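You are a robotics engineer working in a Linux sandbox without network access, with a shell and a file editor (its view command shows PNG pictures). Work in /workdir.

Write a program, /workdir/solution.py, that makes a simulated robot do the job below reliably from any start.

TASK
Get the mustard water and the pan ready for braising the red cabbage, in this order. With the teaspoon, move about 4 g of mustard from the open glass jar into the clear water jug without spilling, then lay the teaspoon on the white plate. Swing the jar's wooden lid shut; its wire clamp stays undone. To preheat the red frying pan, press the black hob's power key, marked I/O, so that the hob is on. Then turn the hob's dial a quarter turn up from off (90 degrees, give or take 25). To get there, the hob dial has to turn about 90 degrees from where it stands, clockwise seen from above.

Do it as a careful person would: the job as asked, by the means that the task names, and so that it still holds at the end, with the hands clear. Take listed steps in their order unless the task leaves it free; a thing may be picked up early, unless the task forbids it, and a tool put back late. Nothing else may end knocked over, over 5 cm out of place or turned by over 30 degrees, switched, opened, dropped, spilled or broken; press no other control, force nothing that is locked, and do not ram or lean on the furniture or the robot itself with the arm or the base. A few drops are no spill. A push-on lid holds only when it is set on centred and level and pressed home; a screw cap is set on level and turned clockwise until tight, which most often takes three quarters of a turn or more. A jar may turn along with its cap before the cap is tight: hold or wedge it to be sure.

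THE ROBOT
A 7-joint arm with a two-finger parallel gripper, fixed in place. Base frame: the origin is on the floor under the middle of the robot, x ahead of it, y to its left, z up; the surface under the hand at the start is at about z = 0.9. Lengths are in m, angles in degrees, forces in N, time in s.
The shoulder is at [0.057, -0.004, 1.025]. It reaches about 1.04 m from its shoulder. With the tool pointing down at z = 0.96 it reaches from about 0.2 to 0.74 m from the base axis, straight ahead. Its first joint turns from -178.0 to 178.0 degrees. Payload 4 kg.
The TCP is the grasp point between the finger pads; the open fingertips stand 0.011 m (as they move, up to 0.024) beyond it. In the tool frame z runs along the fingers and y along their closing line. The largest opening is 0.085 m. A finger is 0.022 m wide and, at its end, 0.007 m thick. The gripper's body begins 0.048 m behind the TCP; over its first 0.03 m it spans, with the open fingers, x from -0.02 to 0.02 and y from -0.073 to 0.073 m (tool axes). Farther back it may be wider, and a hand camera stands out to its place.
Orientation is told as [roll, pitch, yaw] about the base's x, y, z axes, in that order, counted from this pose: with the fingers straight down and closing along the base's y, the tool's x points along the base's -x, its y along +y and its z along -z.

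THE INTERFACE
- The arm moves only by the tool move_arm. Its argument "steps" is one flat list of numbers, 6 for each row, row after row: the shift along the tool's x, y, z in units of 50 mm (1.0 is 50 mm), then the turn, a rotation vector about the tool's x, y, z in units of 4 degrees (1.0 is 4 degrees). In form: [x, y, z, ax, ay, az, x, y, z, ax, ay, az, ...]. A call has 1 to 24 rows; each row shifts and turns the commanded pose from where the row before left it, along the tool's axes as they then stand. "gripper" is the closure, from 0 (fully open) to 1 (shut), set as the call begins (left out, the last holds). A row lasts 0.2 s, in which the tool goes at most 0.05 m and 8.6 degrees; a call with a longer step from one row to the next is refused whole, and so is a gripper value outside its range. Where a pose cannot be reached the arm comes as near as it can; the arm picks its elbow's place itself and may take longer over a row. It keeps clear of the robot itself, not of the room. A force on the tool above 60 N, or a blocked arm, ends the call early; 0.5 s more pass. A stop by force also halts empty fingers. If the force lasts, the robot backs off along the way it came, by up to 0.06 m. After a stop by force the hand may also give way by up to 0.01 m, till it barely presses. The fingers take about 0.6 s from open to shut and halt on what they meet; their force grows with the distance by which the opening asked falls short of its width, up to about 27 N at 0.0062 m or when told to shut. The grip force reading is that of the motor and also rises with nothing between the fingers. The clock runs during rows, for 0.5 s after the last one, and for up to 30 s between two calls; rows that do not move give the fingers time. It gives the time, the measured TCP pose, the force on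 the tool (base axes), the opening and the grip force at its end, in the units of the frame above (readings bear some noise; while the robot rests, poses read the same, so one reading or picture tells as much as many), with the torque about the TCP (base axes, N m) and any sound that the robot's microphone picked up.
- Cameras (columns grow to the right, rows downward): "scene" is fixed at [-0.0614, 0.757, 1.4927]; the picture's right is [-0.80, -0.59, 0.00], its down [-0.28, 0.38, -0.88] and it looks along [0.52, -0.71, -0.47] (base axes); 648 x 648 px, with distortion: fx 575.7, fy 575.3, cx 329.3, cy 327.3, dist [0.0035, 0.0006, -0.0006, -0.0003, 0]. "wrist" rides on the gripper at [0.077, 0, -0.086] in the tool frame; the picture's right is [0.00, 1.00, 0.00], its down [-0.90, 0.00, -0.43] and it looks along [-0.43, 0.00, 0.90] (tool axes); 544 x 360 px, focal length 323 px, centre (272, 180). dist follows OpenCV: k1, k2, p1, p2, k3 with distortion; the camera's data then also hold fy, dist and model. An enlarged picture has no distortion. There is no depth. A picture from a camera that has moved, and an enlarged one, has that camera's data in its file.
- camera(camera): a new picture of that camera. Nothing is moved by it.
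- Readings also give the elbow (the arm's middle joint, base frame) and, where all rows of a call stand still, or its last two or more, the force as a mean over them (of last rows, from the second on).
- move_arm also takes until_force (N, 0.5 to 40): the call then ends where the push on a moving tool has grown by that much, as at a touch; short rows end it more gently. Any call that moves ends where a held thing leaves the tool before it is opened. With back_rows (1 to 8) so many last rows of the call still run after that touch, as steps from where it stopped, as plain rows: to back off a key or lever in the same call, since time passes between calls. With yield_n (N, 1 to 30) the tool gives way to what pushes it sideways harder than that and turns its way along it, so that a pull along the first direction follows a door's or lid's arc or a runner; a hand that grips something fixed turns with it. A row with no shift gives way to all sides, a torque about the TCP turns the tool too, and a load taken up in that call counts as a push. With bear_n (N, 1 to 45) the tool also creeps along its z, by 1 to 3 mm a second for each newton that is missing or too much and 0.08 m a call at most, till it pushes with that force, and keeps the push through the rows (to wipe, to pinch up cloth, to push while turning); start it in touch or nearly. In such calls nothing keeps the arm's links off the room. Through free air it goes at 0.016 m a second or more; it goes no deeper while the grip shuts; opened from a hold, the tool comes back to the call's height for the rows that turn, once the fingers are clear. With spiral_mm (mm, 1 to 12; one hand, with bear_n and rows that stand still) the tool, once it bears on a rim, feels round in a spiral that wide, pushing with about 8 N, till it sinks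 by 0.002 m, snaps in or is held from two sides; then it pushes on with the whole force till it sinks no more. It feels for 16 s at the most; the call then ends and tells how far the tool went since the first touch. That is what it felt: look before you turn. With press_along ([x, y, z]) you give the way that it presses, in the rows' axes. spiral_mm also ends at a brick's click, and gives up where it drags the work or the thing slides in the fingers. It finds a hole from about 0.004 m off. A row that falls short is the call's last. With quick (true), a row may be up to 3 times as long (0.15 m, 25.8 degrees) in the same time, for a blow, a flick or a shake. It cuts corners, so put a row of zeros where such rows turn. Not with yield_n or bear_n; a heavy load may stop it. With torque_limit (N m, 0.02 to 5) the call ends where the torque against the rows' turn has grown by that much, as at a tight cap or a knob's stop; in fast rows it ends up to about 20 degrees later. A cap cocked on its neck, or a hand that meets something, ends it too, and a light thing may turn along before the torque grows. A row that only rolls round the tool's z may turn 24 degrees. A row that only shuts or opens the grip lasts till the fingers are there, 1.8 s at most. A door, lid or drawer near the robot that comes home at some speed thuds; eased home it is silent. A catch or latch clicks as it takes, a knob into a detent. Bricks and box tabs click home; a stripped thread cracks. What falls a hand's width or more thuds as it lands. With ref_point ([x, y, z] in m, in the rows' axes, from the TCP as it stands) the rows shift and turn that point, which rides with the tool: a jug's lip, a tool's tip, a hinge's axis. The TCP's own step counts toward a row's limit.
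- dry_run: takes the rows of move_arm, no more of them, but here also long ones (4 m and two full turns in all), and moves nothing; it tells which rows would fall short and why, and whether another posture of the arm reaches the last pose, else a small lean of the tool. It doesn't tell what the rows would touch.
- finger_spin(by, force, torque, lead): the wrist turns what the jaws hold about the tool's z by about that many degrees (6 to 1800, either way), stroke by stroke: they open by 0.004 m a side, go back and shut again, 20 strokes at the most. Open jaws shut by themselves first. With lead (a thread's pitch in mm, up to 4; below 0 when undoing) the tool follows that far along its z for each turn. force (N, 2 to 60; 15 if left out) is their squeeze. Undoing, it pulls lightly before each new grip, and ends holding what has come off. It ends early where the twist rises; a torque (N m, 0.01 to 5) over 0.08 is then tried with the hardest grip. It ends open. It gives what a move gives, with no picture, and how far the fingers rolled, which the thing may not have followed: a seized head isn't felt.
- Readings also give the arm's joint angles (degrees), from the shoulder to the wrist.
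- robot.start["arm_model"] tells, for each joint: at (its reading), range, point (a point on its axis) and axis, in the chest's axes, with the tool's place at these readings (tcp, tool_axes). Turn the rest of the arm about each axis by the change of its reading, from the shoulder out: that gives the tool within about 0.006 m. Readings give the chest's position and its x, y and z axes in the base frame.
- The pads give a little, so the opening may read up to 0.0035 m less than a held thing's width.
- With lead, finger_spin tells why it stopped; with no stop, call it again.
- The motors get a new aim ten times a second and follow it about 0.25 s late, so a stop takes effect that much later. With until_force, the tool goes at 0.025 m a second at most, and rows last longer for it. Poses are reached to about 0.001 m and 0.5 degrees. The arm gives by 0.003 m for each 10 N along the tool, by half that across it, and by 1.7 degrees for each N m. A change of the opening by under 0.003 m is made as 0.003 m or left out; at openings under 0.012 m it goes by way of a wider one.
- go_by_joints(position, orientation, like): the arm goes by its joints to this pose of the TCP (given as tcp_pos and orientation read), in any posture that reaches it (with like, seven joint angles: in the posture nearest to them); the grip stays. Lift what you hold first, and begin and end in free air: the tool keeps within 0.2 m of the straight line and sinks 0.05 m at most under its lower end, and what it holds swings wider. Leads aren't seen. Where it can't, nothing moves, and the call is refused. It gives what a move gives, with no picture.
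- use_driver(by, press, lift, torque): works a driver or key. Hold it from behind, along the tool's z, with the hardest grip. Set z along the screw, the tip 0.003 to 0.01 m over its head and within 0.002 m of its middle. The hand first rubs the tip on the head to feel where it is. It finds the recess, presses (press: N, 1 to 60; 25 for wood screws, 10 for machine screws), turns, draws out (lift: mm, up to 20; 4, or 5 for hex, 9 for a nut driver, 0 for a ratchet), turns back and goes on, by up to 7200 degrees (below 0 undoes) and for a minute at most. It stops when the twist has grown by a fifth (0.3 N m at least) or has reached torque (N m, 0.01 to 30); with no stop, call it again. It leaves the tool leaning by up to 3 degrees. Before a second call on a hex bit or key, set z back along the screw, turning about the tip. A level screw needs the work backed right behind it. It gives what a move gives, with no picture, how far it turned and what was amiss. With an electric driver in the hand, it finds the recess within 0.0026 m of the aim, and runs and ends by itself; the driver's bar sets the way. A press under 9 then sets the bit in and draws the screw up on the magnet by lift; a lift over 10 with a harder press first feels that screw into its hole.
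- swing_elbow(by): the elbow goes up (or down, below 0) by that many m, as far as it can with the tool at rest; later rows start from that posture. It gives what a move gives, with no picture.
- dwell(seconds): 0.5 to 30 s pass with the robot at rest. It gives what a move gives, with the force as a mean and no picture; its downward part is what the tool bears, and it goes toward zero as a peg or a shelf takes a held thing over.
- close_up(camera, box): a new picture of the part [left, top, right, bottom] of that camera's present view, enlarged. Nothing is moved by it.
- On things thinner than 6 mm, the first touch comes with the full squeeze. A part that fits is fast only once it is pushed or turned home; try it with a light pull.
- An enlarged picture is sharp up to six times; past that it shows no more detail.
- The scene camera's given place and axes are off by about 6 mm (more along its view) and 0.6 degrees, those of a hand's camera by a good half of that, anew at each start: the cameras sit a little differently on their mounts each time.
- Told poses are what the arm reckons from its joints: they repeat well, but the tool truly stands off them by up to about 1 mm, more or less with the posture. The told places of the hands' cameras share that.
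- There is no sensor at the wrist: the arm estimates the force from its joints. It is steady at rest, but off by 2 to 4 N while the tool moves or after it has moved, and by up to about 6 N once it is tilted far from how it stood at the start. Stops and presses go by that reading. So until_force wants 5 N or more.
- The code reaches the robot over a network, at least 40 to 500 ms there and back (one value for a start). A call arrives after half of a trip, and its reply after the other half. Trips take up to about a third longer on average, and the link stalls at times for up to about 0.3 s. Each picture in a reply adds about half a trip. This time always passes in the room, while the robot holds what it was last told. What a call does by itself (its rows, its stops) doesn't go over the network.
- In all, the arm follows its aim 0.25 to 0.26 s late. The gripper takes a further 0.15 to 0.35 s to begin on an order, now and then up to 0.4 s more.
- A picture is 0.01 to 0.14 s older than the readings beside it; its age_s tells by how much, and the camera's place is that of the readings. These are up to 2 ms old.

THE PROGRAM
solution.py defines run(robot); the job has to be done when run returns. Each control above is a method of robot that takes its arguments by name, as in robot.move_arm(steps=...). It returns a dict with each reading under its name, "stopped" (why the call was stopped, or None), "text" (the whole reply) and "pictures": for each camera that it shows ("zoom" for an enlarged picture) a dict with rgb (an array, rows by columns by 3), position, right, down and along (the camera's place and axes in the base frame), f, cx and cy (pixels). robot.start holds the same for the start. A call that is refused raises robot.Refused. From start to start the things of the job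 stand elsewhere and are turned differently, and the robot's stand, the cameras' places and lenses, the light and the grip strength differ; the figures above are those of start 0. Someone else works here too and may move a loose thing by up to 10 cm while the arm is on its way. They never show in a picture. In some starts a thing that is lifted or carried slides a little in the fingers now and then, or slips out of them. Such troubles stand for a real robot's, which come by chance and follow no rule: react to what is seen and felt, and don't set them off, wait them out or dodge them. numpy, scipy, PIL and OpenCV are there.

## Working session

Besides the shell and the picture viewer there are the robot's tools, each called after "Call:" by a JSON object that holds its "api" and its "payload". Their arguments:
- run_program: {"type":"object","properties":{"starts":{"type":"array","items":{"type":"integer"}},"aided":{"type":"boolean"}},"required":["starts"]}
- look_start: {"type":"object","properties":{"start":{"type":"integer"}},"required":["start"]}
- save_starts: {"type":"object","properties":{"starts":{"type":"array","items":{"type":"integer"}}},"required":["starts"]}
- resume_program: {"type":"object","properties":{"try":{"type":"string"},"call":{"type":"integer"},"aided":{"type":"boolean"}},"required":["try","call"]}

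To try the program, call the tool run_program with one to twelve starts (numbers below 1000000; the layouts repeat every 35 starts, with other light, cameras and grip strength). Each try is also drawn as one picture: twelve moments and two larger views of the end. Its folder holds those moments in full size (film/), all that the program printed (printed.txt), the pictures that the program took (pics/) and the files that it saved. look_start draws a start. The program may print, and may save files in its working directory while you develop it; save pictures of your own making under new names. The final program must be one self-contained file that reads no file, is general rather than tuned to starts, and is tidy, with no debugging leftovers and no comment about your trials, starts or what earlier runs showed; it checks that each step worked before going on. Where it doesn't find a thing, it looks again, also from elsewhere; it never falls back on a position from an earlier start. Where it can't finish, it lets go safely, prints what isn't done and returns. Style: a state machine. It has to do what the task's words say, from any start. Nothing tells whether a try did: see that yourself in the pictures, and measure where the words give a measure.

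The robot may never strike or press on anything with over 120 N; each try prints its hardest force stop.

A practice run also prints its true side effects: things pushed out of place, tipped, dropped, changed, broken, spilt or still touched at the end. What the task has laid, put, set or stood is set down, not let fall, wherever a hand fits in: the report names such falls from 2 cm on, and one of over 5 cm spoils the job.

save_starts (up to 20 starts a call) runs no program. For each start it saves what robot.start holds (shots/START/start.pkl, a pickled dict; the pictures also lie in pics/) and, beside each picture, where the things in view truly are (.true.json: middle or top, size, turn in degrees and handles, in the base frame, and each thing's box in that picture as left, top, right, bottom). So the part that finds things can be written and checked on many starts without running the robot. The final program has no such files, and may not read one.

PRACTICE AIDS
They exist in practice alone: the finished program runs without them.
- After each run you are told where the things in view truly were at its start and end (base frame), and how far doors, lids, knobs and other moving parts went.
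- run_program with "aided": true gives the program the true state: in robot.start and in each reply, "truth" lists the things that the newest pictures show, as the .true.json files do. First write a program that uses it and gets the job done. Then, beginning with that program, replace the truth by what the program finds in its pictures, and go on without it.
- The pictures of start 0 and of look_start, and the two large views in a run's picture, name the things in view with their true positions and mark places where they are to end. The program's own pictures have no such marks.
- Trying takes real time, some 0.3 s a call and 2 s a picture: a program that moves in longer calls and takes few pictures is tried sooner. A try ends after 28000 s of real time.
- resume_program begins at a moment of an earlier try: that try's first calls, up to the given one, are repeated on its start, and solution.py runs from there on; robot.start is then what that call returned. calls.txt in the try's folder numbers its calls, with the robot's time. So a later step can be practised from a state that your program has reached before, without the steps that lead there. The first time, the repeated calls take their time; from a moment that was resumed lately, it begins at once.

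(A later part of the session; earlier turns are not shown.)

```bash
cd /workdir && ls && wc -l src/*.py && cat build.sh && cat src/base.py
```

```text
__pycache__
build.sh
dev
pics
runs
shots
solution.py
src
start0
view
  332 src/base.py
  580 src/job.py
  474 src/vision.py
 1386 total
#!/bin/sh
cd /workdir && cat src/base.py src/vision.py src/job.py "$@" > solution.py && python -m py_compile solution.py && wc -l solution.py
"""Mustard into the water jug, teaspoon onto the plate, jar lid shut, hob on, dial a quarter turn up.

A state machine (class Job) drives the arm. Every thing is found with the wrist camera and is looked at again right
before it is touched. Lengths are in metres and angles in degrees, in the base frame, unless a comment says otherwise.
"""
from collections import Counter, namedtuple

import cv2
import numpy as np
from scipy import ndimage
from scipy.spatial.transform import Rotation

MM = 0.001
COUNTER = 0.9


class Trouble(Exception):
    """A step did not go as it should."""


# ---------------------------------------------------------------------------------------------------------- geometry

def vec(*values):
    return np.array(values, float)


UP = vec(0, 0, 1)
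ORIGIN = vec(0, 0, 0)


def turn(axis, angle):
    return Rotation.from_euler(axis, angle, degrees=True).as_matrix()


def heading(angle):
    return vec(np.cos(np.radians(angle)), np.sin(np.radians(angle)), 0)


def angle_of(direction):
    return np.degrees(np.arctan2(direction[1], direction[0]))


def wrap(angle):
    return (angle + 180) % 360 - 180


def angle_between(R0, R1):
    return np.degrees(Rotation.from_matrix(R0.T @ R1).magnitude())


def at_height(point, z):
    return vec(point[0], point[1], z)


def apart(a, b):
    """Distance between two points, seen from above."""
    return np.hypot(a[0] - b[0], a[1] - b[1])


class Pose(namedtuple('Pose', 'p R')):
    """A place and the axes (as columns) of a frame."""

    def __matmul__(self, other):
        return Pose(self.p + self.R @ other.p, self.R @ other.R)

    def inverse(self):
        return Pose(-self.R.T @ self.p, self.R.T)

    def apply(self, points):
        return points @ self.R.T + self.p

    def shifted(self, by):
        return Pose(self.p + by, self.R)

    @property
    def yaw(self):
        """Where the frame's x axis points, seen from above."""
        return angle_of(self.R[:, 0])


def lying(point, yaw, pitch=0):
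    """An upright frame whose x axis points to yaw and dips by pitch."""
    return Pose(np.asarray(point, float), turn('z', yaw) @ turn('y', pitch))


def hand(part, point, yaw, lean):
    """The tool pose that has part (tool frame) at point, the fingers leaning toward yaw and the camera above them."""
    R = turn('z', yaw) @ turn('y', -lean) @ turn('x', 180)
    return Pose(point - R @ part, R)


# ----------------------------------------------------------------------------------------------------------- the arm

SHOULDER = vec(0.06, 0, 1.025)
UPPER_ARM, FOREARM, WRIST_TO_TCP = 0.421, 0.314, 0.31
STRETCH = 0.72                                   # the farthest that the wrist is sent from the shoulder
WRIST_BEND = 110                                 # and the most that it is bent
MAST = (vec(-0.05, 0.17, 1.6), 0.05)             # top and radius of the mast on the robot's stand
JOINT_ROOM = vec(25, 15, 25, 12, 25, 12, 25)     # so far from its ends a joint is at ease
TOOL_DOWN = np.diag([-1.0, 1.0, -1.0])
FINGERTIP = vec(0, 0, 0.024)                     # tool frame, fingers nearly shut
LOWER_CORNER = vec(-0.011, 0, 0.024)
LENS = vec(0.077, 0, -0.086)
LENS_TILT = 25.5
TRAVEL_HEIGHT = 1.11                             # here the fingertips pass over all that stands within reach

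# Balls (tool frame; radius) that cover the fingers, the gripper, the camera and the last link.
TOOL_BALLS = [((0, 0, 0.01), 0.03), ((0, 0, -0.05), 0.06), ((0, 0, -0.1), 0.06), ((0.077, 0, -0.086), 0.045),
              ((0, 0, -0.15), 0.048), ((0, 0, -0.2), 0.048), ((0, 0, -0.25), 0.048), ((0, 0, -0.31), 0.055)]


def bearing(point):
    return angle_of(point - SHOULDER)


def posture(tool):
    """Joint angles that give a tool pose with the elbow up."""
    span = tool.p - WRIST_TO_TCP * tool.R[:, 2] - SHOULDER
    bend = np.arccos(np.clip((span @ span - UPPER_ARM ** 2 - FOREARM ** 2) / (2 * UPPER_ARM * FOREARM), -1, 1))
    droop = np.arctan2(FOREARM * np.sin(bend), UPPER_ARM + FOREARM * np.cos(bend))
    bend, lift = np.degrees(bend), np.degrees(np.arctan2(np.hypot(*span[:2]), span[2]) - droop)
    forearm = lying(ORIGIN, angle_of(span), lift + bend).R
    a, b, c = Rotation.from_matrix(forearm.T @ tool.R @ turn('z', 180)).as_euler('ZYZ', degrees=True)
    return vec(angle_of(span), lift, 0, bend, -a, b, -c)


def leaned_out(tool, angle):
    """The pose with the fingers pointing more away from the robot."""
    side = turn('z', bearing(tool.p))
    return Pose(tool.p, side @ turn('y', -angle) @ side.T @ tool.R)


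def overhead(tool, z):
    """The pose raised to at least z; leaned out and drawn in as far as the wrist and the arm's reach ask for."""
    tool = Pose(at_height(tool.p, max(z, tool.p[2])), tool.R)
    leaned = [leaned_out(tool, angle) for angle in range(0, 45, 4)]
    tool = min(leaned, key=lambda pose: max(posture(pose)[5], WRIST_BEND))
    span = tool.p - WRIST_TO_TCP * tool.R[:, 2] - SHOULDER
    excess = np.hypot(*span[:2]) - np.sqrt(max(STRETCH ** 2 - span[2] ** 2, 0))
    return tool.shifted(-max(excess, 0) * heading(angle_of(span)))


class Chain:
    """The arm's joints and links, to foresee where a move will take them."""

    def __init__(self, start):
        model = start['arm_model']
        chest = Pose(np.array(start['chest position']), np.array(start['chest axes']).T)
        self.zero = np.array(model['at'])
        self.low, self.high = np.array(model['range']).T
        self.points = chest.apply(np.array(model['point']))
        self.axes = np.array(model['axis']) @ chest.R.T
        self.tool = chest @ Pose(np.array(model['tcp']), np.array(model['tool_axes']).T)

    def place(self, joints):
        """The tool's pose, and a point and the direction of each joint's axis."""
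        turns = Rotation.from_rotvec(self.axes * (joints - self.zero)[:, None], degrees=True).as_matrix()
        link, points, axes = Pose(ORIGIN, np.eye(3)), [], []
        for point, axis, R in zip(self.points, self.axes, turns):
            points.append(link.apply(point))
            axes.append(link.R @ axis)
            link = link @ Pose(point - R @ point, R)
        return link @ self.tool, np.array(points), np.array(axes)

    def track(self, joints, poses):
        """The joint angles at each pose, when the joints always move as little as they can."""
        postures = []
        for pose in poses:
            for _ in range(2):
                tool, points, axes = self.place(joints)
                miss = np.r_[pose.p - tool.p, Rotation.from_matrix(pose.R @ tool.R.T).as_rotvec()]
                J = np.r_[np.cross(axes, tool.p - points).T, axes.T]
                joints = joints + np.degrees(J.T @ np.linalg.solve(J @ J.T + 1e-5 * np.eye(6), miss))
            postures.append(joints)
        return postures

    def ease(self, joints, obstacles=()):
        """Room to the joints' ends and to obstacles (top, radius): 1 is ample, below 0 there is none."""
        tool, points, _ = self.place(joints)
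        margins = [(np.minimum(joints - self.low, self.high - joints) / JOINT_ROOM).min() - 0.3, (joints[3] - 18) / 20]
        links = np.vstack([np.linspace(points[1], points[3], 6), np.linspace(points[3], points[5], 6)])
        centres = np.vstack([tool.apply(np.array([ball for ball, _ in TOOL_BALLS])), links])
        radii = np.r_[[radius for _, radius in TOOL_BALLS], np.full(len(links), 0.05)]
        margins.append((links[:, 2].min() - COUNTER - 0.09) / 0.03)
        for top, radius in [MAST, *obstacles]:
            aside = np.maximum(np.linalg.norm(centres[:, :2] - top[:2], axis=1) - radius, 0)
            margins.append((np.hypot(aside, np.maximum(centres[:, 2] - top[2], 0)) - radii).min() / 0.03)
        return min(1.0, *margins)


def divide(length, step):
    return int(np.ceil(abs(length) / step))


def straight(start, end, step, spin, pivot=ORIGIN):
    """Poses, one to a row, that take the point pivot (tool frame) along a straight line."""
    a, b = start.apply(pivot), end.apply(pivot)
    twist = Rotation.from_matrix(start.R.T @ end.R).as_rotvec()
    rows = max(1, divide(np.linalg.norm(b - a) + np.linalg.norm(twist) * np.linalg.norm(pivot), step),
               divide(np.degrees(np.linalg.norm(twist)), spin))
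    shares = np.arange(1, rows + 1) / rows
    axes = [start.R @ Rotation.from_rotvec(twist * share).as_matrix() for share in shares]
    return [Pose(a + (b - a) * share - R @ pivot, R) for share, R in zip(shares, axes)]


def around(start, end, step, spin, pivot, roll):
    """Poses that swing the point pivot around the first joint; roll is the last joint's angle at the start."""
    def polar(pose, near):
        point = pose.apply(pivot)
        yaw = angle_of(pose.R[:, 1]) + 90
        offset = near + wrap(yaw - bearing(point) - near)
        return vec(apart(point, SHOULDER), bearing(point), point[2], offset), turn('z', -yaw) @ pose.R

    (a, lean_a), (b, lean_b) = polar(start, roll), polar(end, 0)
    twist = Rotation.from_matrix(lean_a.T @ lean_b).as_rotvec()

    def pose_at(share):
        radius, swing, z, offset = a + (b - a) * share
        R = turn('z', swing + offset) @ lean_a @ Rotation.from_rotvec(twist * share).as_matrix()
        return Pose(at_height(SHOULDER + radius * heading(swing), z) - R @ pivot, R)

    probes = [pose_at(share) for share in np.linspace(0, 1, 11)]
    rows = max(max(divide(10 * np.linalg.norm(u.p - v.p), step), divide(10 * angle_between(u.R, v.R), spin), 1)
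               for u, v in zip(probes, probes[1:]))
    return [pose_at(row / rows) for row in range(1, rows + 1)]


class Arm:
    """The robot's moves, told as poses in the base frame."""

    ROWS = 24

    def __init__(self, robot):
        self.robot = robot
        self.chain = Chain(robot.start)
        self.hold = None                         # the pose in the tool frame of the teaspoon, while it is held
        self.note(robot.start)

    @property
    def pivot(self):
        return ORIGIN if self.hold is None else self.hold.p

    def note(self, reply):
        R = Rotation.from_euler('xyz', reply['orientation'], degrees=True).as_matrix() @ TOOL_DOWN
        self.pose = Pose(np.array(reply['tcp_pos'], float), R)
        self.width, self.joints = reply['width'], np.array(reply['joint angles'])
        self.stopped, self.text = reply['stopped'], reply['text']

    def steps(self, poses):
        moves = [a.inverse() @ b for a, b in zip([self.pose, *poses], poses)]
        rows = [np.r_[move.p / 0.05, Rotation.from_matrix(move.R).as_rotvec(degrees=True) / 4] for move in moves]
        return np.concatenate(rows).tolist()

    def is_at(self, pose, within, degrees):
        return np.linalg.norm(self.pose.p - pose.p) < within and angle_between(self.pose.R, pose.R) < degrees

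    def follow(self, poses, **options):
        """Run through the poses, 0.2 s each."""
        for first in range(0, len(poses), self.ROWS):
            part = poses[first:first + self.ROWS]
            self.note(self.robot.move_arm(steps=self.steps(part), **options))
            if self.stopped or not self.is_at(part[-1], 8 * MM, 1.8):
                raise Trouble('the arm did not get there: %s' % (self.stopped or 'it fell short'))

    def move(self, pose, step=0.035, spin=6.5, **options):
        self.follow(straight(self.pose, pose, step, spin, self.pivot) + [pose], **options)

    def lift(self, by, step=0.015):
        self.move(self.pose.shifted(by * UP), step)

    def settle(self, pose):
        """Take out what is left of the error after a move."""
        if not self.is_at(pose, 0.5 * MM, 0.4):
            self.move(pose)

    def ease(self, pose, obstacles=()):
        return self.chain.ease(posture(pose), obstacles)

    def ease_along(self, poses, joints=None):
        return min(map(self.chain.ease, self.chain.track(self.joints if joints is None else joints, poses)))

    def way_to(self, pose, step=0.04, spin=6.5):
        return around(self.pose, pose, step, spin, self.pivot, self.joints[6])

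    def rise(self, z=TRAVEL_HEIGHT, **options):
        if self.pose.p[2] < z - 5 * MM:
            self.move(overhead(self.pose, z), **options)

    def go_by_joints(self, pose):
        """Tell whether the joints have a way to the pose, and take it."""
        orientation = Rotation.from_matrix(pose.R @ TOOL_DOWN).as_euler('xyz', degrees=True)
        try:
            self.note(self.robot.go_by_joints(position=pose.p.tolist(), orientation=orientation.tolist(),
                                              like=posture(pose).tolist()))
        except self.robot.Refused:
            return False
        if self.stopped:
            raise Trouble('the arm did not get there: %s' % self.stopped)
        return True

    def travel(self, pose):
        """Go over the things and down to pose; by the joints where the direct way would leave the arm ill placed."""
        height = TRAVEL_HEIGHT + max(0, *(-(R @ self.pivot)[2] for R in (self.pose.R, pose.R)))
        self.rise(height)
        above = overhead(pose, height)
        poses = self.way_to(above) + straight(above, pose, 0.03, 6)
        postures = self.chain.track(self.joints, poses)
        if min(map(self.chain.ease, postures)) > -0.1 and np.abs(postures[-1] - posture(pose)).max() < 40:
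            self.follow(poses + [pose])
            return
        height = TRAVEL_HEIGHT + 0.05 + np.linalg.norm(self.pivot)
        self.rise(height)
        above = overhead(pose, height)
        if not self.go_by_joints(above):
            side = bearing(self.pose.p)
            self.go_by_joints(hand(ORIGIN, at_height(SHOULDER + 0.42 * heading(side), height + 0.05), side, 10))
            if not self.go_by_joints(above):
                self.follow(self.way_to(above))
        self.move(pose, step=0.03)

    def touch(self, way, force=6):
        """Go slowly along way until the tool meets something; tell whether it did."""
        poses = straight(self.pose, self.pose.shifted(way), max(2.5 * MM, np.linalg.norm(way) / 23), 1)
        self.note(self.robot.move_arm(steps=self.steps(poses), until_force=force))
        return bool(self.stopped)

    def grip(self, closure, rows=5):
        self.note(self.robot.move_arm(steps=[0.0] * 6 * rows, gripper=closure))

    def wait(self, seconds):
        self.note(self.robot.dwell(seconds=seconds))
```

```bash
cd /workdir && cat src/vision.py
```

```text
# ---------------------------------------------------------------------------------------------------------- pictures

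SIGHT = turn('y', -LENS_TILT) @ UP
MOUNT = Pose(LENS, turn('y', -LENS_TILT) @ turn('z', 90))       # the wrist camera's nominal pose in the tool frame
FOCAL, PICTURE = 323.4, vec(544, 360)

# Edges of the right finger when it is open (tool frame, mm), each with its darker side on its left.
FINGER_EDGES = [((11, 43.95, -23), (11, 43.95, 8)), ((11, 49.1, 0), (11, 49.1, -24)),
                ((11, 48.1, -26.4), (11, 45, -26.4)), ((-11, 42.6, 7), (-11, 42.6, -13)),
                ((8, 42.6, 11), (-7, 42.6, 11))]


def search(score, spread, rounds=12, tries=240):
    """The offsets that score best, by rounds of random tries that close in on the best among them."""
    rng = np.random.default_rng(0)
    mean, root = np.zeros(len(spread)), np.diag(spread)
    for _ in range(rounds):
        trials = mean + rng.standard_normal((tries, len(spread))) @ root
        best = trials[np.argsort(score(trials))[-tries // 10:]] - mean
        root = np.linalg.cholesky(best.T @ best / len(best) + 1e-10 * np.eye(len(spread))).T
        mean = mean + best.mean(axis=0)
    return mean


def offset_pose(offset):
    """A shift (mm) and a rotation vector (degrees) as a pose."""
    return Pose(offset[:3] * MM, Rotation.from_rotvec(offset[3:], degrees=True).as_matrix())


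def displaced(points, offsets):
    """The points once for each of the offsets."""
    turns = Rotation.from_rotvec(offsets[:, 3:], degrees=True).as_matrix()
    moved = points.reshape(-1, 3) @ turns.transpose(0, 2, 1) + offsets[:, None, :3] * MM
    return moved.reshape(-1, *points.shape)


def refine(score, pose, spread, leash=0.0):
    """The pose near the given one that scores best; score takes a function that places points once for each try."""
    spread = np.array(spread, float)
    axes = np.eye(6)[spread > 0]

    def rate(trials):
        offsets = trials * (axes @ spread) @ axes
        return score(lambda points: pose.apply(displaced(points, offsets))) - leash * (trials ** 2).sum(axis=1)

    best = search(rate, np.ones(len(axes)), rounds=4 + 2 * len(axes))
    return pose @ offset_pose(best * (axes @ spread) @ axes)


def blurred(image, sigma):
    return cv2.GaussianBlur(image, (0, 0), sigma)


def doubled(x, y):
    """A direction with its angle doubled, so that opposite ones count the same."""
    return np.stack([x * x - y * y, 2 * x * y], axis=-1)


def edge_field(rgb):
    """The doubled direction across the edge at each pixel, up to 1 long at clear edges."""
    down, across = np.gradient(blurred(rgb, 1), axis=(0, 1))
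    power = (down ** 2 + across ** 2).mean(axis=-1)[..., None] + 1e-9
    return doubled(across, down).mean(axis=2) / power * np.tanh(np.sqrt(power) / 0.04) ** 2


def circle(radius, z=0.0, count=72):
    """Points counterclockwise around the z axis."""
    angles = np.linspace(0, 2 * np.pi, count, endpoint=False)
    return np.c_[radius * np.cos(angles), radius * np.sin(angles), np.full(count, z)]


class View:
    """A picture, the pose of the camera that took it, and which of its pixels are hidden."""

    def __init__(self, rgb, eye, focal, centre):
        self.rgb, self.eye, self.focal, self.centre = rgb.astype(np.float32), eye, focal, centre - 0.5
        self.hidden = np.zeros(rgb.shape[:2], np.uint8)

    def pixels(self, points):
        seen = (points - self.eye.p) @ self.eye.R
        return seen[..., :2] / np.maximum(seen[..., 2:], 1e-3) * self.focal + self.centre

    def hide(self, points):
        hull = cv2.convexHull(np.clip(self.pixels(points), -3000, 3000).astype(np.int32))
        cv2.fillConvexPoly(self.hidden, hull, 1)

    def masked(self, image):
        image = image.astype(np.float32)
        image[self.hidden > 0] = np.nan
        return image

    @staticmethod
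    def read(image, pixels):
        """The image's values at the pixels; not a number outside of it."""
        grid = pixels.reshape(len(pixels), -1, 2).astype(np.float32)
        values = cv2.remap(image, grid, None, cv2.INTER_LINEAR, borderValue=(np.nan,) * 4)
        return values.reshape(pixels.shape[:-1] + image.shape[2:])

    def trace(self, lines):
        """The pixels of lines of points, and at each the direction to the line's right."""
        pixels = self.pixels(lines)
        along = np.gradient(pixels, axis=-2)
        return pixels, along[..., ::-1] * vec(-1, 1) / (np.linalg.norm(along, axis=-1, keepdims=True) + 1e-9)

    def step(self, image, lines, gap):
        """By how much the image's values grow across lines of points, from their left to their right."""
        pixels, right = self.trace(lines)
        return np.nan_to_num(self.read(image, pixels + gap * right) - self.read(image, pixels - gap * right))


def total(values):
    """One mean for each try."""
    return np.nan_to_num(values).reshape(len(values), -1).mean(axis=1)


def calibrate(pictures):
    """The camera's true pose in the tool frame, from the open fingers in pictures of differing backgrounds."""
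    lightest = np.sort([picture.mean(axis=2) for picture in pictures], axis=0)[-2]
    view = View(lightest, MOUNT, FOCAL, PICTURE / 2)
    right = np.array([np.linspace(a, b, 24) for a, b in FINGER_EDGES]) * MM
    edges = np.concatenate([right, right[:, ::-1] * vec(1, -1, 1)])
    tool = Pose(ORIGIN, np.eye(3))
    for blur, spread in (5, (4, 4, 6, 0, 0, 0)), (2, (1, 1, 2, 0, 0, 0)), (1, (0.3,) * 6):
        image = blurred(view.rgb, blur)
        tool = refine(lambda place: total(view.step(image, place(edges), blur)), tool, spread)
    return tool.inverse() @ MOUNT


def box(x, y, z):
    return np.array([(a, b, c) for a in x for b in y for c in z])


def wrist_view(picture, tool, width, mount, tint):
    """The view that a picture gives, in the counter's own colour and without the fingers."""
    view = View(picture['rgb'] / tint, tool @ mount, picture['f'], vec(picture['cx'], picture['cy']))
    y, z = width / 2 / MM, 25 - 13 * (width / 0.085) ** 2
    finger = box((-12, 12), (y - 1, y + 14), (z - 45, z))
    link = np.vstack([box((-15, 15), (y, y + 22), (z - 38, z - 60)), box((-20, 20), (y, 72), (-45, -55))])
    for part in finger, link:
        for side in 1, -1:
            view.hide(tool.apply(part * vec(1, side, 1) * MM))
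    return view


def counter_tint(pictures):
    """The counter's colour, as the pictures show it."""
    colours = np.concatenate([picture[::4, ::4].reshape(-1, 3) for picture in pictures]).astype(float)
    pale = (colours.min(axis=1) > 0.7 * colours.max(axis=1)) & (colours.min(axis=1) > 70)
    return np.median(colours[pale], axis=0)


Area = namedtuple('Area', 'centre half ruled_out', defaults=[()])


class Plan:
    """What some views show of a level plane, cell by cell; rows run along x and columns along y."""

    def __init__(self, views, area, z, cell, margin=0.0):
        half = np.broadcast_to(area.half, 2)
        x, y = [np.arange(-size, size + cell, cell) for size in half + margin]
        self.points = np.stack(np.broadcast_arrays(area.centre[0] + x[:, None], area.centre[1] + y, z), axis=-1)
        self.searched = np.outer(np.abs(x) <= half[0], np.abs(y) <= half[1])
        for point in area.ruled_out:
            self.searched &= np.linalg.norm(self.points[..., :2] - point[:2], axis=-1) > 0.06
        self.views, self.z, self.cell = views, z, cell
        self.rgb = self.layers(lambda rgb: rgb)
        self.grey = self.rgb.mean(axis=-1)

    def layers(self, feature):
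        """A feature of each view's picture in each cell; not a number where the view does not show the cell."""
        images = [blurred(feature(view.rgb), 0.35 * self.cell * view.focal / abs(view.eye.p[2] - self.z))
                  for view in self.views]
        return np.array([view.read(view.masked(image), view.pixels(self.points))
                         for view, image in zip(self.views, images)])

    @staticmethod
    def merge(layers):
        """The mean over the views; 0 where none of them shows a cell."""
        return np.nansum(layers, axis=0) / np.maximum(np.isfinite(layers).sum(axis=0), 1)

    @staticmethod
    def weigh(image, weights):
        return cv2.filter2D(image.astype(np.float32), -1, weights.astype(np.float32), borderType=cv2.BORDER_CONSTANT)

    def mean_over(self, image, region):
        return self.weigh(image, region / region.sum())

    def stencil(self, size, yaw=0):
        """Coordinates (mm) of the cells around a thing that is turned by yaw."""
        steps = np.arange(-divide(size * MM, self.cell), divide(size * MM, self.cell) + 1) * self.cell / MM
        cos, sin, _ = heading(yaw)
        return steps[:, None] * cos + steps * sin, steps * cos - steps[:, None] * sin

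    def matcher(self, layers, faint):
        """A function that tells for each cell how well lines that are darker on their left fit there, -1 to 1."""
        slopes = np.gradient(layers, axis=(1, 2))
        fields = [self.merge(slope / (np.hypot(*slopes) + faint)) for slope in slopes] + [np.isfinite(layers).any(0)]

        def match(lines):
            along = np.gradient(lines, axis=-2).reshape(-1, 3)
            along /= np.linalg.norm(along, axis=1, keepdims=True)
            cells = np.round(lines.reshape(-1, 3)[:, :2] / self.cell).astype(int)
            reach = np.abs(cells).max()
            weights = np.zeros((3, 2 * reach + 1, 2 * reach + 1))
            for layer, values in zip(weights, (along[:, 1], -along[:, 0], 1)):
                np.add.at(layer, tuple(cells.T + reach), values / len(cells))
            x, y, shown = map(self.weigh, fields, weights)
            return (x + y) / np.maximum(shown, 0.6)

        return match

    def peak(self, scores, yaw=0):
        cell = np.unravel_index(np.argmax(np.where(self.searched, scores, -np.inf)), scores.shape)
        return float(scores[cell]), lying(self.points[cell], yaw)

    def best_turned(self, scores_at, yaws):
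        return max((self.peak(scores_at(yaw), yaw) for yaw in yaws), key=lambda found: found[0])


def saturation(rgb):
    return 1 - rgb[..., 2] / (rgb[..., :2].max(axis=-1) + 0.02)


def paleness(rgb):
    """1 for the greys of the counter, the plate and the jug; 0 for what is dark or coloured."""
    return np.clip((0.4 - saturation(rgb)) / 0.1, 0, 1) * np.clip((rgb.mean(axis=-1) - 0.3) / 0.1, 0, 1)


def outline_strength(view, lines):
    """How clearly each of some lines of points shows as an edge."""
    pixels, right = view.trace(lines)
    field = np.nan_to_num(view.read(view.masked(blurred(edge_field(view.rgb), 0.8)), pixels))
    return total((field * doubled(right[..., 0], right[..., 1])).sum(axis=-1))


def fit_outline(view, lines, pose, spread, blurs, leash=0.0):
    """Fit an outline to the edges in a view, from coarse to fine (blurs in mm); returns how well it fits, and where."""
    scale = view.focal / np.linalg.norm(pose.p - view.eye.p) * MM
    edges = edge_field(view.rgb)
    for blur in blurs:
        gap = max(blur * scale, 0.7)
        field = view.masked(blurred(edges, gap))

        def score(place):
            pixels, right = view.trace(place(lines))
            on, off = (np.nan_to_num(view.read(field, pixels + shift * right)) for shift in (0, 2 * gap + 2))
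            return total(((on - off / 2) * doubled(right[..., 0], right[..., 1])).sum(axis=-1))

        pose = refine(score, pose, np.array(spread) * blur / blurs[0], leash)
    return score(lambda points: pose.apply(points[None]))[0], pose


def fit_steps(view, image, lines, pose, spread, blurs, faint):
    """Fit lines that are darker on their left, from coarse to fine; returns how well they fit, and where."""
    scale = view.focal / np.linalg.norm(pose.p - view.eye.p) * MM
    for blur in blurs:
        gap = max(blur * scale, 1)
        soft = view.masked(blurred(image, 0.7 * gap))

        def score(place):
            return total(np.tanh(view.step(soft, place(lines), gap) / faint))

        pose = refine(score, pose, np.array(spread) * blur / blurs[0])
    seen = np.isfinite(view.read(soft, view.pixels(pose.apply(lines)))).mean()
    return score(lambda points: pose.apply(points[None]))[0] / max(seen, 0.5), pose


# --------------------------------------------------------------------------------------------------------- the teaspoon

# Each spot_ function searches an area in some views, and each fit_ function refines a pose in one view. They all
# return how well the thing fits, and its pose.

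BOWL_HEIGHT = 9.6 * MM
SPOON_MIDDLE = vec(-0.0475, 0, 0)
GRAMS_PER_AREA = 0.0077                          # of a heap of mustard in the bowl, for each square mm that it covers

# The teaspoon's edge (mm), from the handle's end to the bowl's tip. Its frame has its origin in the middle of the
# bowl's rim and its x axis toward the tip.
SPOON_SHAPE = np.array([
    (-116, 2.6, -6.5), (-114.5, 4, -6.6), (-102.5, 4.4, -7.4), (-87.5, 3.7, -6), (-72.5, 3.1, -3.6),
    (-57.5, 2.4, -0.6), (-47.5, 2.2, 1.4), (-32.5, 2, 4.2), (-26.2, 2.4, 2.4), (-23.2, 3.8, 0.8), (-20.8, 7.1, 0.5),
    (-16.4, 10.8, 0.4), (-10.4, 13.4, 0.4), (-2.4, 14.35, 0.4), (3.6, 13.8, 0.4), (9.6, 12.15, 0.4),
    (15.6, 9.35, 0.5), (20, 6.3, 0.8), (22.6, 2.3, 0.9)])


def spoon_outline(shape, count=70):
    """The spoon's two edges, with the spoon on their left."""
    run = np.r_[0, np.cumsum(np.linalg.norm(np.diff(shape, axis=0), axis=1))]
    edge = np.array([np.interp(np.linspace(0, run[-1], count), run, column) for column in shape.T]).T * MM
    return np.array([edge * vec(1, -1, 1), edge[::-1]])


def spot_spoon(views, area):
    """The teaspoon is an island of edges: a full bowl, a handle, and little around them."""
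    plan = Plan(views, area, COUNTER + BOWL_HEIGHT, 2.5 * MM, 0.14)
    busy = plan.merge(plan.layers(lambda rgb: np.linalg.norm(edge_field(rgb), axis=-1)))
    clutter = np.where(np.isfinite(plan.grey).any(axis=0), busy, 0.2) + plan.merge(1 - paleness(plan.rgb)) / 8
    steel = busy * (1 - plan.merge(np.clip((saturation(plan.rgb) - 0.5) / 0.2, 0, 1)))

    def scores_at(yaw):
        x, y = plan.stencil(150, yaw)
        bowl, handle = np.hypot(x / 22, y / 14), np.hypot(x - np.clip(x, -113, -25), y)
        outside = (bowl > 1.4) & (handle > 11)
        near = outside & ((bowl < 2.1) | (handle < 22))
        ends = [near & (np.abs(y) < 8) & (side * x > 0) for side in (1, -1)]
        around = sum(share * region / region.sum() for share, region in zip((1, 0.3, 0.3), (near, *ends)))
        left, right = (plan.mean_over(busy, (bowl < 1) & (side * y > 3)) for side in (1, -1))
        return np.cbrt(left * right * plan.mean_over(steel, handle < 5)) - plan.weigh(clutter, around)

    return plan.best_turned(scores_at, range(0, 360, 6))


def fit_spoon(view, spoon):
    """The teaspoon where it lies."""
    return fit_outline(view, spoon_outline(SPOON_SHAPE), spoon, (3, 3, 0, 0, 0, 2.5), (2, 0.8, 0.3))


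def fit_held_spoon(view, tool, hold):
    """The teaspoon's pose in the tool frame; between the pads it may have slid and tipped."""
    pads = vec(hold.inverse().apply(FINGERTIP)[0] - 0.012, 0, -0.003)
    lines = spoon_outline(SPOON_SHAPE[5:], 45) - pads
    guesses = [tool @ hold @ lying(pads + vec(slide * MM, 0, 0), 0) for slide in (0, -5, -10, 5)]
    fits = [fit_outline(view, lines, guess, (2.5, 0.7, 1, 1.5, 2.5, 0.7), (0.7, 0.2), 0.003) for guess in guesses]
    score, pose = max(fits, key=lambda fit: fit[0])
    return score, tool.inverse() @ pose @ lying(-pads, 0)


def hide_spoon(view, spoon):
    for part in SPOON_SHAPE[:10], SPOON_SHAPE[9:]:
        corners = [part * vec(1, side, 1) + vec(ahead, side * 1.5, dz)
                   for side in (1, -1) for ahead in (-1.5, 1.5) for dz in (1, -3)]
        view.hide(spoon.apply(np.vstack(corners) * MM))


def mustard_in_bowl(view, spoon):
    """Grams of mustard in the level teaspoon, from the size of the light heap within the bowl's darker coat."""
    cell = 0.25
    x, y = np.meshgrid(np.arange(-20, 19.5, cell), np.arange(-15, 15, cell), indexing='ij')
    rgb = np.nan_to_num(view.read(view.rgb, view.pixels(spoon.apply(np.stack([x, y, 0 * x + 0.5], axis=-1) * MM))))
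    inset = np.interp(x, SPOON_SHAPE[:, 0], SPOON_SHAPE[:, 1]) - np.abs(y)
    core, fringe = (np.abs(x - 10) < 4) & (np.abs(y) < 4), (x < -5) & (inset > 1) & (inset < 2.5)
    green = blurred(rgb[..., 1], 1)
    heap, coat = np.median(green[core]), np.median(green[fringe])
    if np.median(saturation(rgb)[core]) < 0.8 or heap < 1.12 * coat:
        return 0.0
    patches, _ = ndimage.label(ndimage.binary_opening((green > (heap + coat) / 2) & (inset > 1), iterations=6))
    biggest = np.bincount(patches[patches > 0], minlength=1).max()
    return biggest * cell ** 2 * GRAMS_PER_AREA


# --------------------------------------------------------------------------------------- the jar, the jug and the plate

JAR_RIM, JUG_RIM, PLATE_TOP = COUNTER + 0.113, COUNTER + 0.145, COUNTER + 0.02
HINGE = vec(0.0412, 0, -0.012)                   # in the jar's frame: origin in its mouth, x axis toward the hinge
LID_OPEN = 125


def spot_jar(views, area):
    plan = Plan(views, area, JAR_RIM - 0.008, 2 * MM, 0.04)
    colour = saturation(plan.rgb)
    yellow = plan.mean_over(plan.merge(np.clip((colour - 0.7) / 0.15, 0, 1)), np.hypot(*plan.stencil(35)) < 24)
    score, mustard = plan.peak(yellow * plan.matcher(-colour, 0.02)(circle(0.028)))
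    return score, lying(at_height(mustard.p, JAR_RIM), 0)


def fit_jar(view, jar):
    """The grey wire ring around the jar's neck stands out from the yellow inside and the cloth outside."""
    colour = saturation(view.rgb)
    _, jar = fit_steps(view, -colour, circle(0.028, -0.008)[None], jar, (3, 3, 0, 0, 0, 0), (2,), 0.4)
    scale = view.focal / np.linalg.norm(jar.p - view.eye.p) * MM
    colour = view.masked(blurred(colour, 0.6 * scale))
    rings = np.array([circle(radius * MM, -0.013) for radius in (28.5, 31, 33.5)])

    def score(place):
        inside, ring, outside = view.read(colour, view.pixels(place(rings))).transpose(1, 0, 2)
        return total(np.tanh((np.minimum(inside, outside) - ring) / 0.2))

    jar = refine(score, jar, (1, 1, 0, 0, 0, 0))
    return score(lambda points: jar.apply(points[None]))[0], jar


def lid_pose(angle):
    """The lid's frame, on the lid's axis and level with the hinge, in the jar's frame."""
    return lying(HINGE, 0, angle) @ lying(-HINGE * vec(1, 0, 0), 0)


def find_open_lid(view, jar):
    """The jar turned so that the rings of its open lid fit best, and how well they do."""
    rings = lid_pose(LID_OPEN).apply(np.array([circle(0.024, 0.006), circle(0.026, 0.010), circle(0.021, 0.012)]))
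    jars = [lying(jar.p, yaw) for yaw in np.arange(0, 360, 0.5)]
    scores = outline_strength(view, np.array([turned.apply(rings) for turned in jars]))
    return scores.max(), jars[np.argmax(scores)]


def mustard_shows(view, jar):
    """The share of the jar's mouth in which mustard is seen."""
    mouth = jar.p + np.array([circle(radius * MM, -0.008, 24) for radius in (6, 12, 18, 22)])
    return np.mean(view.read(saturation(view.rgb), view.pixels(mouth)) > 0.75)


def fit_shut_lid(view, jar):
    return fit_outline(view, circle(0.032, 0.016)[None], jar, (3, 3, 0, 0, 0, 0), (1.5, 0.5))


def spot_jug(views, area):
    """The jug shows as a grey ring at the level of its water and as a faint one at its rim."""
    water, rim = (Plan(views, area, z, 2 * MM, 0.07) for z in (COUNTER + 0.038, JUG_RIM - 3 * MM))
    coloured = water.mean_over(water.merge(1 - paleness(water.rgb)), np.hypot(*water.stencil(50)) < 50)
    at_water, at_rim = water.matcher(water.grey, 0.01), rim.matcher(rim.grey, 0.01)
    rings = at_water(circle(0.0505)) - at_water(circle(0.045)) + at_rim(circle(0.0603))
    score, jug = water.peak(rings / 3 - coloured / 2)
    return score, lying(at_height(jug.p, JUG_RIM), 0)


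def fit_jug(view, jug):
    """Within the rim, the glass darkens the counter a little."""
    return fit_steps(view, view.rgb.mean(axis=2), circle(0.0603, -0.003)[None], jug, (4, 4, 0, 0, 0, 0), (2, 0.8), 0.03)


def spot_plate(views, area):
    plan = Plan(views, area, PLATE_TOP, 3 * MM, 0.11)
    return plan.peak(-plan.matcher(plan.grey, 0.02)(circle(0.099)))


def bare_counter(views, area):
    """Points of the counter, and how far each is from the counter's edge and from dark or coloured things."""
    plan = Plan(views, area, COUNTER, 5 * MM, 0.05)
    bare = blurred(plan.merge(paleness(plan.rgb)), 2.5) > 0.6
    room = ndimage.distance_transform_edt(np.pad(bare, 1))[1:-1, 1:-1] * plan.cell
    return plan.points[::5, ::5].reshape(-1, 3), room[::5, ::5].ravel()


# -------------------------------------------------------------------------------------------------------------- the hob

def rectangle(x0, x1, y0, y1):
    """The four sides of a rectangle that is given in mm."""
    corners = np.array([(x0, y0, 0), (x1, y0, 0), (x1, y1, 0), (x0, y1, 0), (x0, y0, 0)]) * MM
    return np.array([np.linspace(a, b, 14)[1:-1] for a, b in zip(corners, corners[1:])])


# The hob's panel has its origin half way from the power key to the dial, and its x axis toward the dial.
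PANEL = COUNTER + 0.052
KEY, DIAL, DIAL_TOP = vec(-0.095, 0, 0.001), vec(0.095, 0, 0), 0.023
DISPLAY = (-34, 13.75, -11, 11)
PANEL_EDGES = np.concatenate([rectangle(*DISPLAY), rectangle(-64.75, 44.25, 15, 34),
                              rectangle(62.25, 127.25, -32.5, 32.5)])


def spot_panel(views, area):
    plan = Plan(views, area, PANEL, 3 * MM, 0.14)
    match = plan.matcher(plan.grey, 0.03)
    return plan.best_turned(lambda yaw: match(lying(ORIGIN, yaw).apply(PANEL_EDGES)), range(0, 360, 3))


def fit_panel(view, panel):
    return fit_steps(view, np.log(view.rgb.mean(axis=2) + 0.1), PANEL_EDGES, panel, (4, 4, 0, 0, 0, 2), (3, 0.8), 1.0)


def display_lit(view, panel):
    x0, x1, y0, y1 = DISPLAY
    cells = np.stack(np.broadcast_arrays(np.arange(x0, x1)[:, None], np.arange(y0, y1), 0), axis=-1) * MM
    rgb = view.read(view.masked(view.rgb), view.pixels(panel.apply(cells)))
    return np.mean(rgb[..., 0] > 1.3 * rgb[..., 1] + 0.15) > 0.02


def dial_angle(view, panel):
    """How far the dial's white pointer stands clockwise from off; None where it does not show."""
    angles = np.arange(-90, 270, 2)
    rays = np.array([[DIAL + DIAL_TOP * UP + r * MM * heading(90 - angle) for r in range(7, 15)] for angle in angles])
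    light = view.read(view.masked(view.rgb.mean(axis=2)), view.pixels(panel.apply(rays)))
    light = ndimage.uniform_filter1d(np.nan_to_num(light).mean(axis=1), 7, mode='wrap')
    return angles[np.argmax(light)] if light.max() > 1.8 * np.median(light) > 0 else None
```

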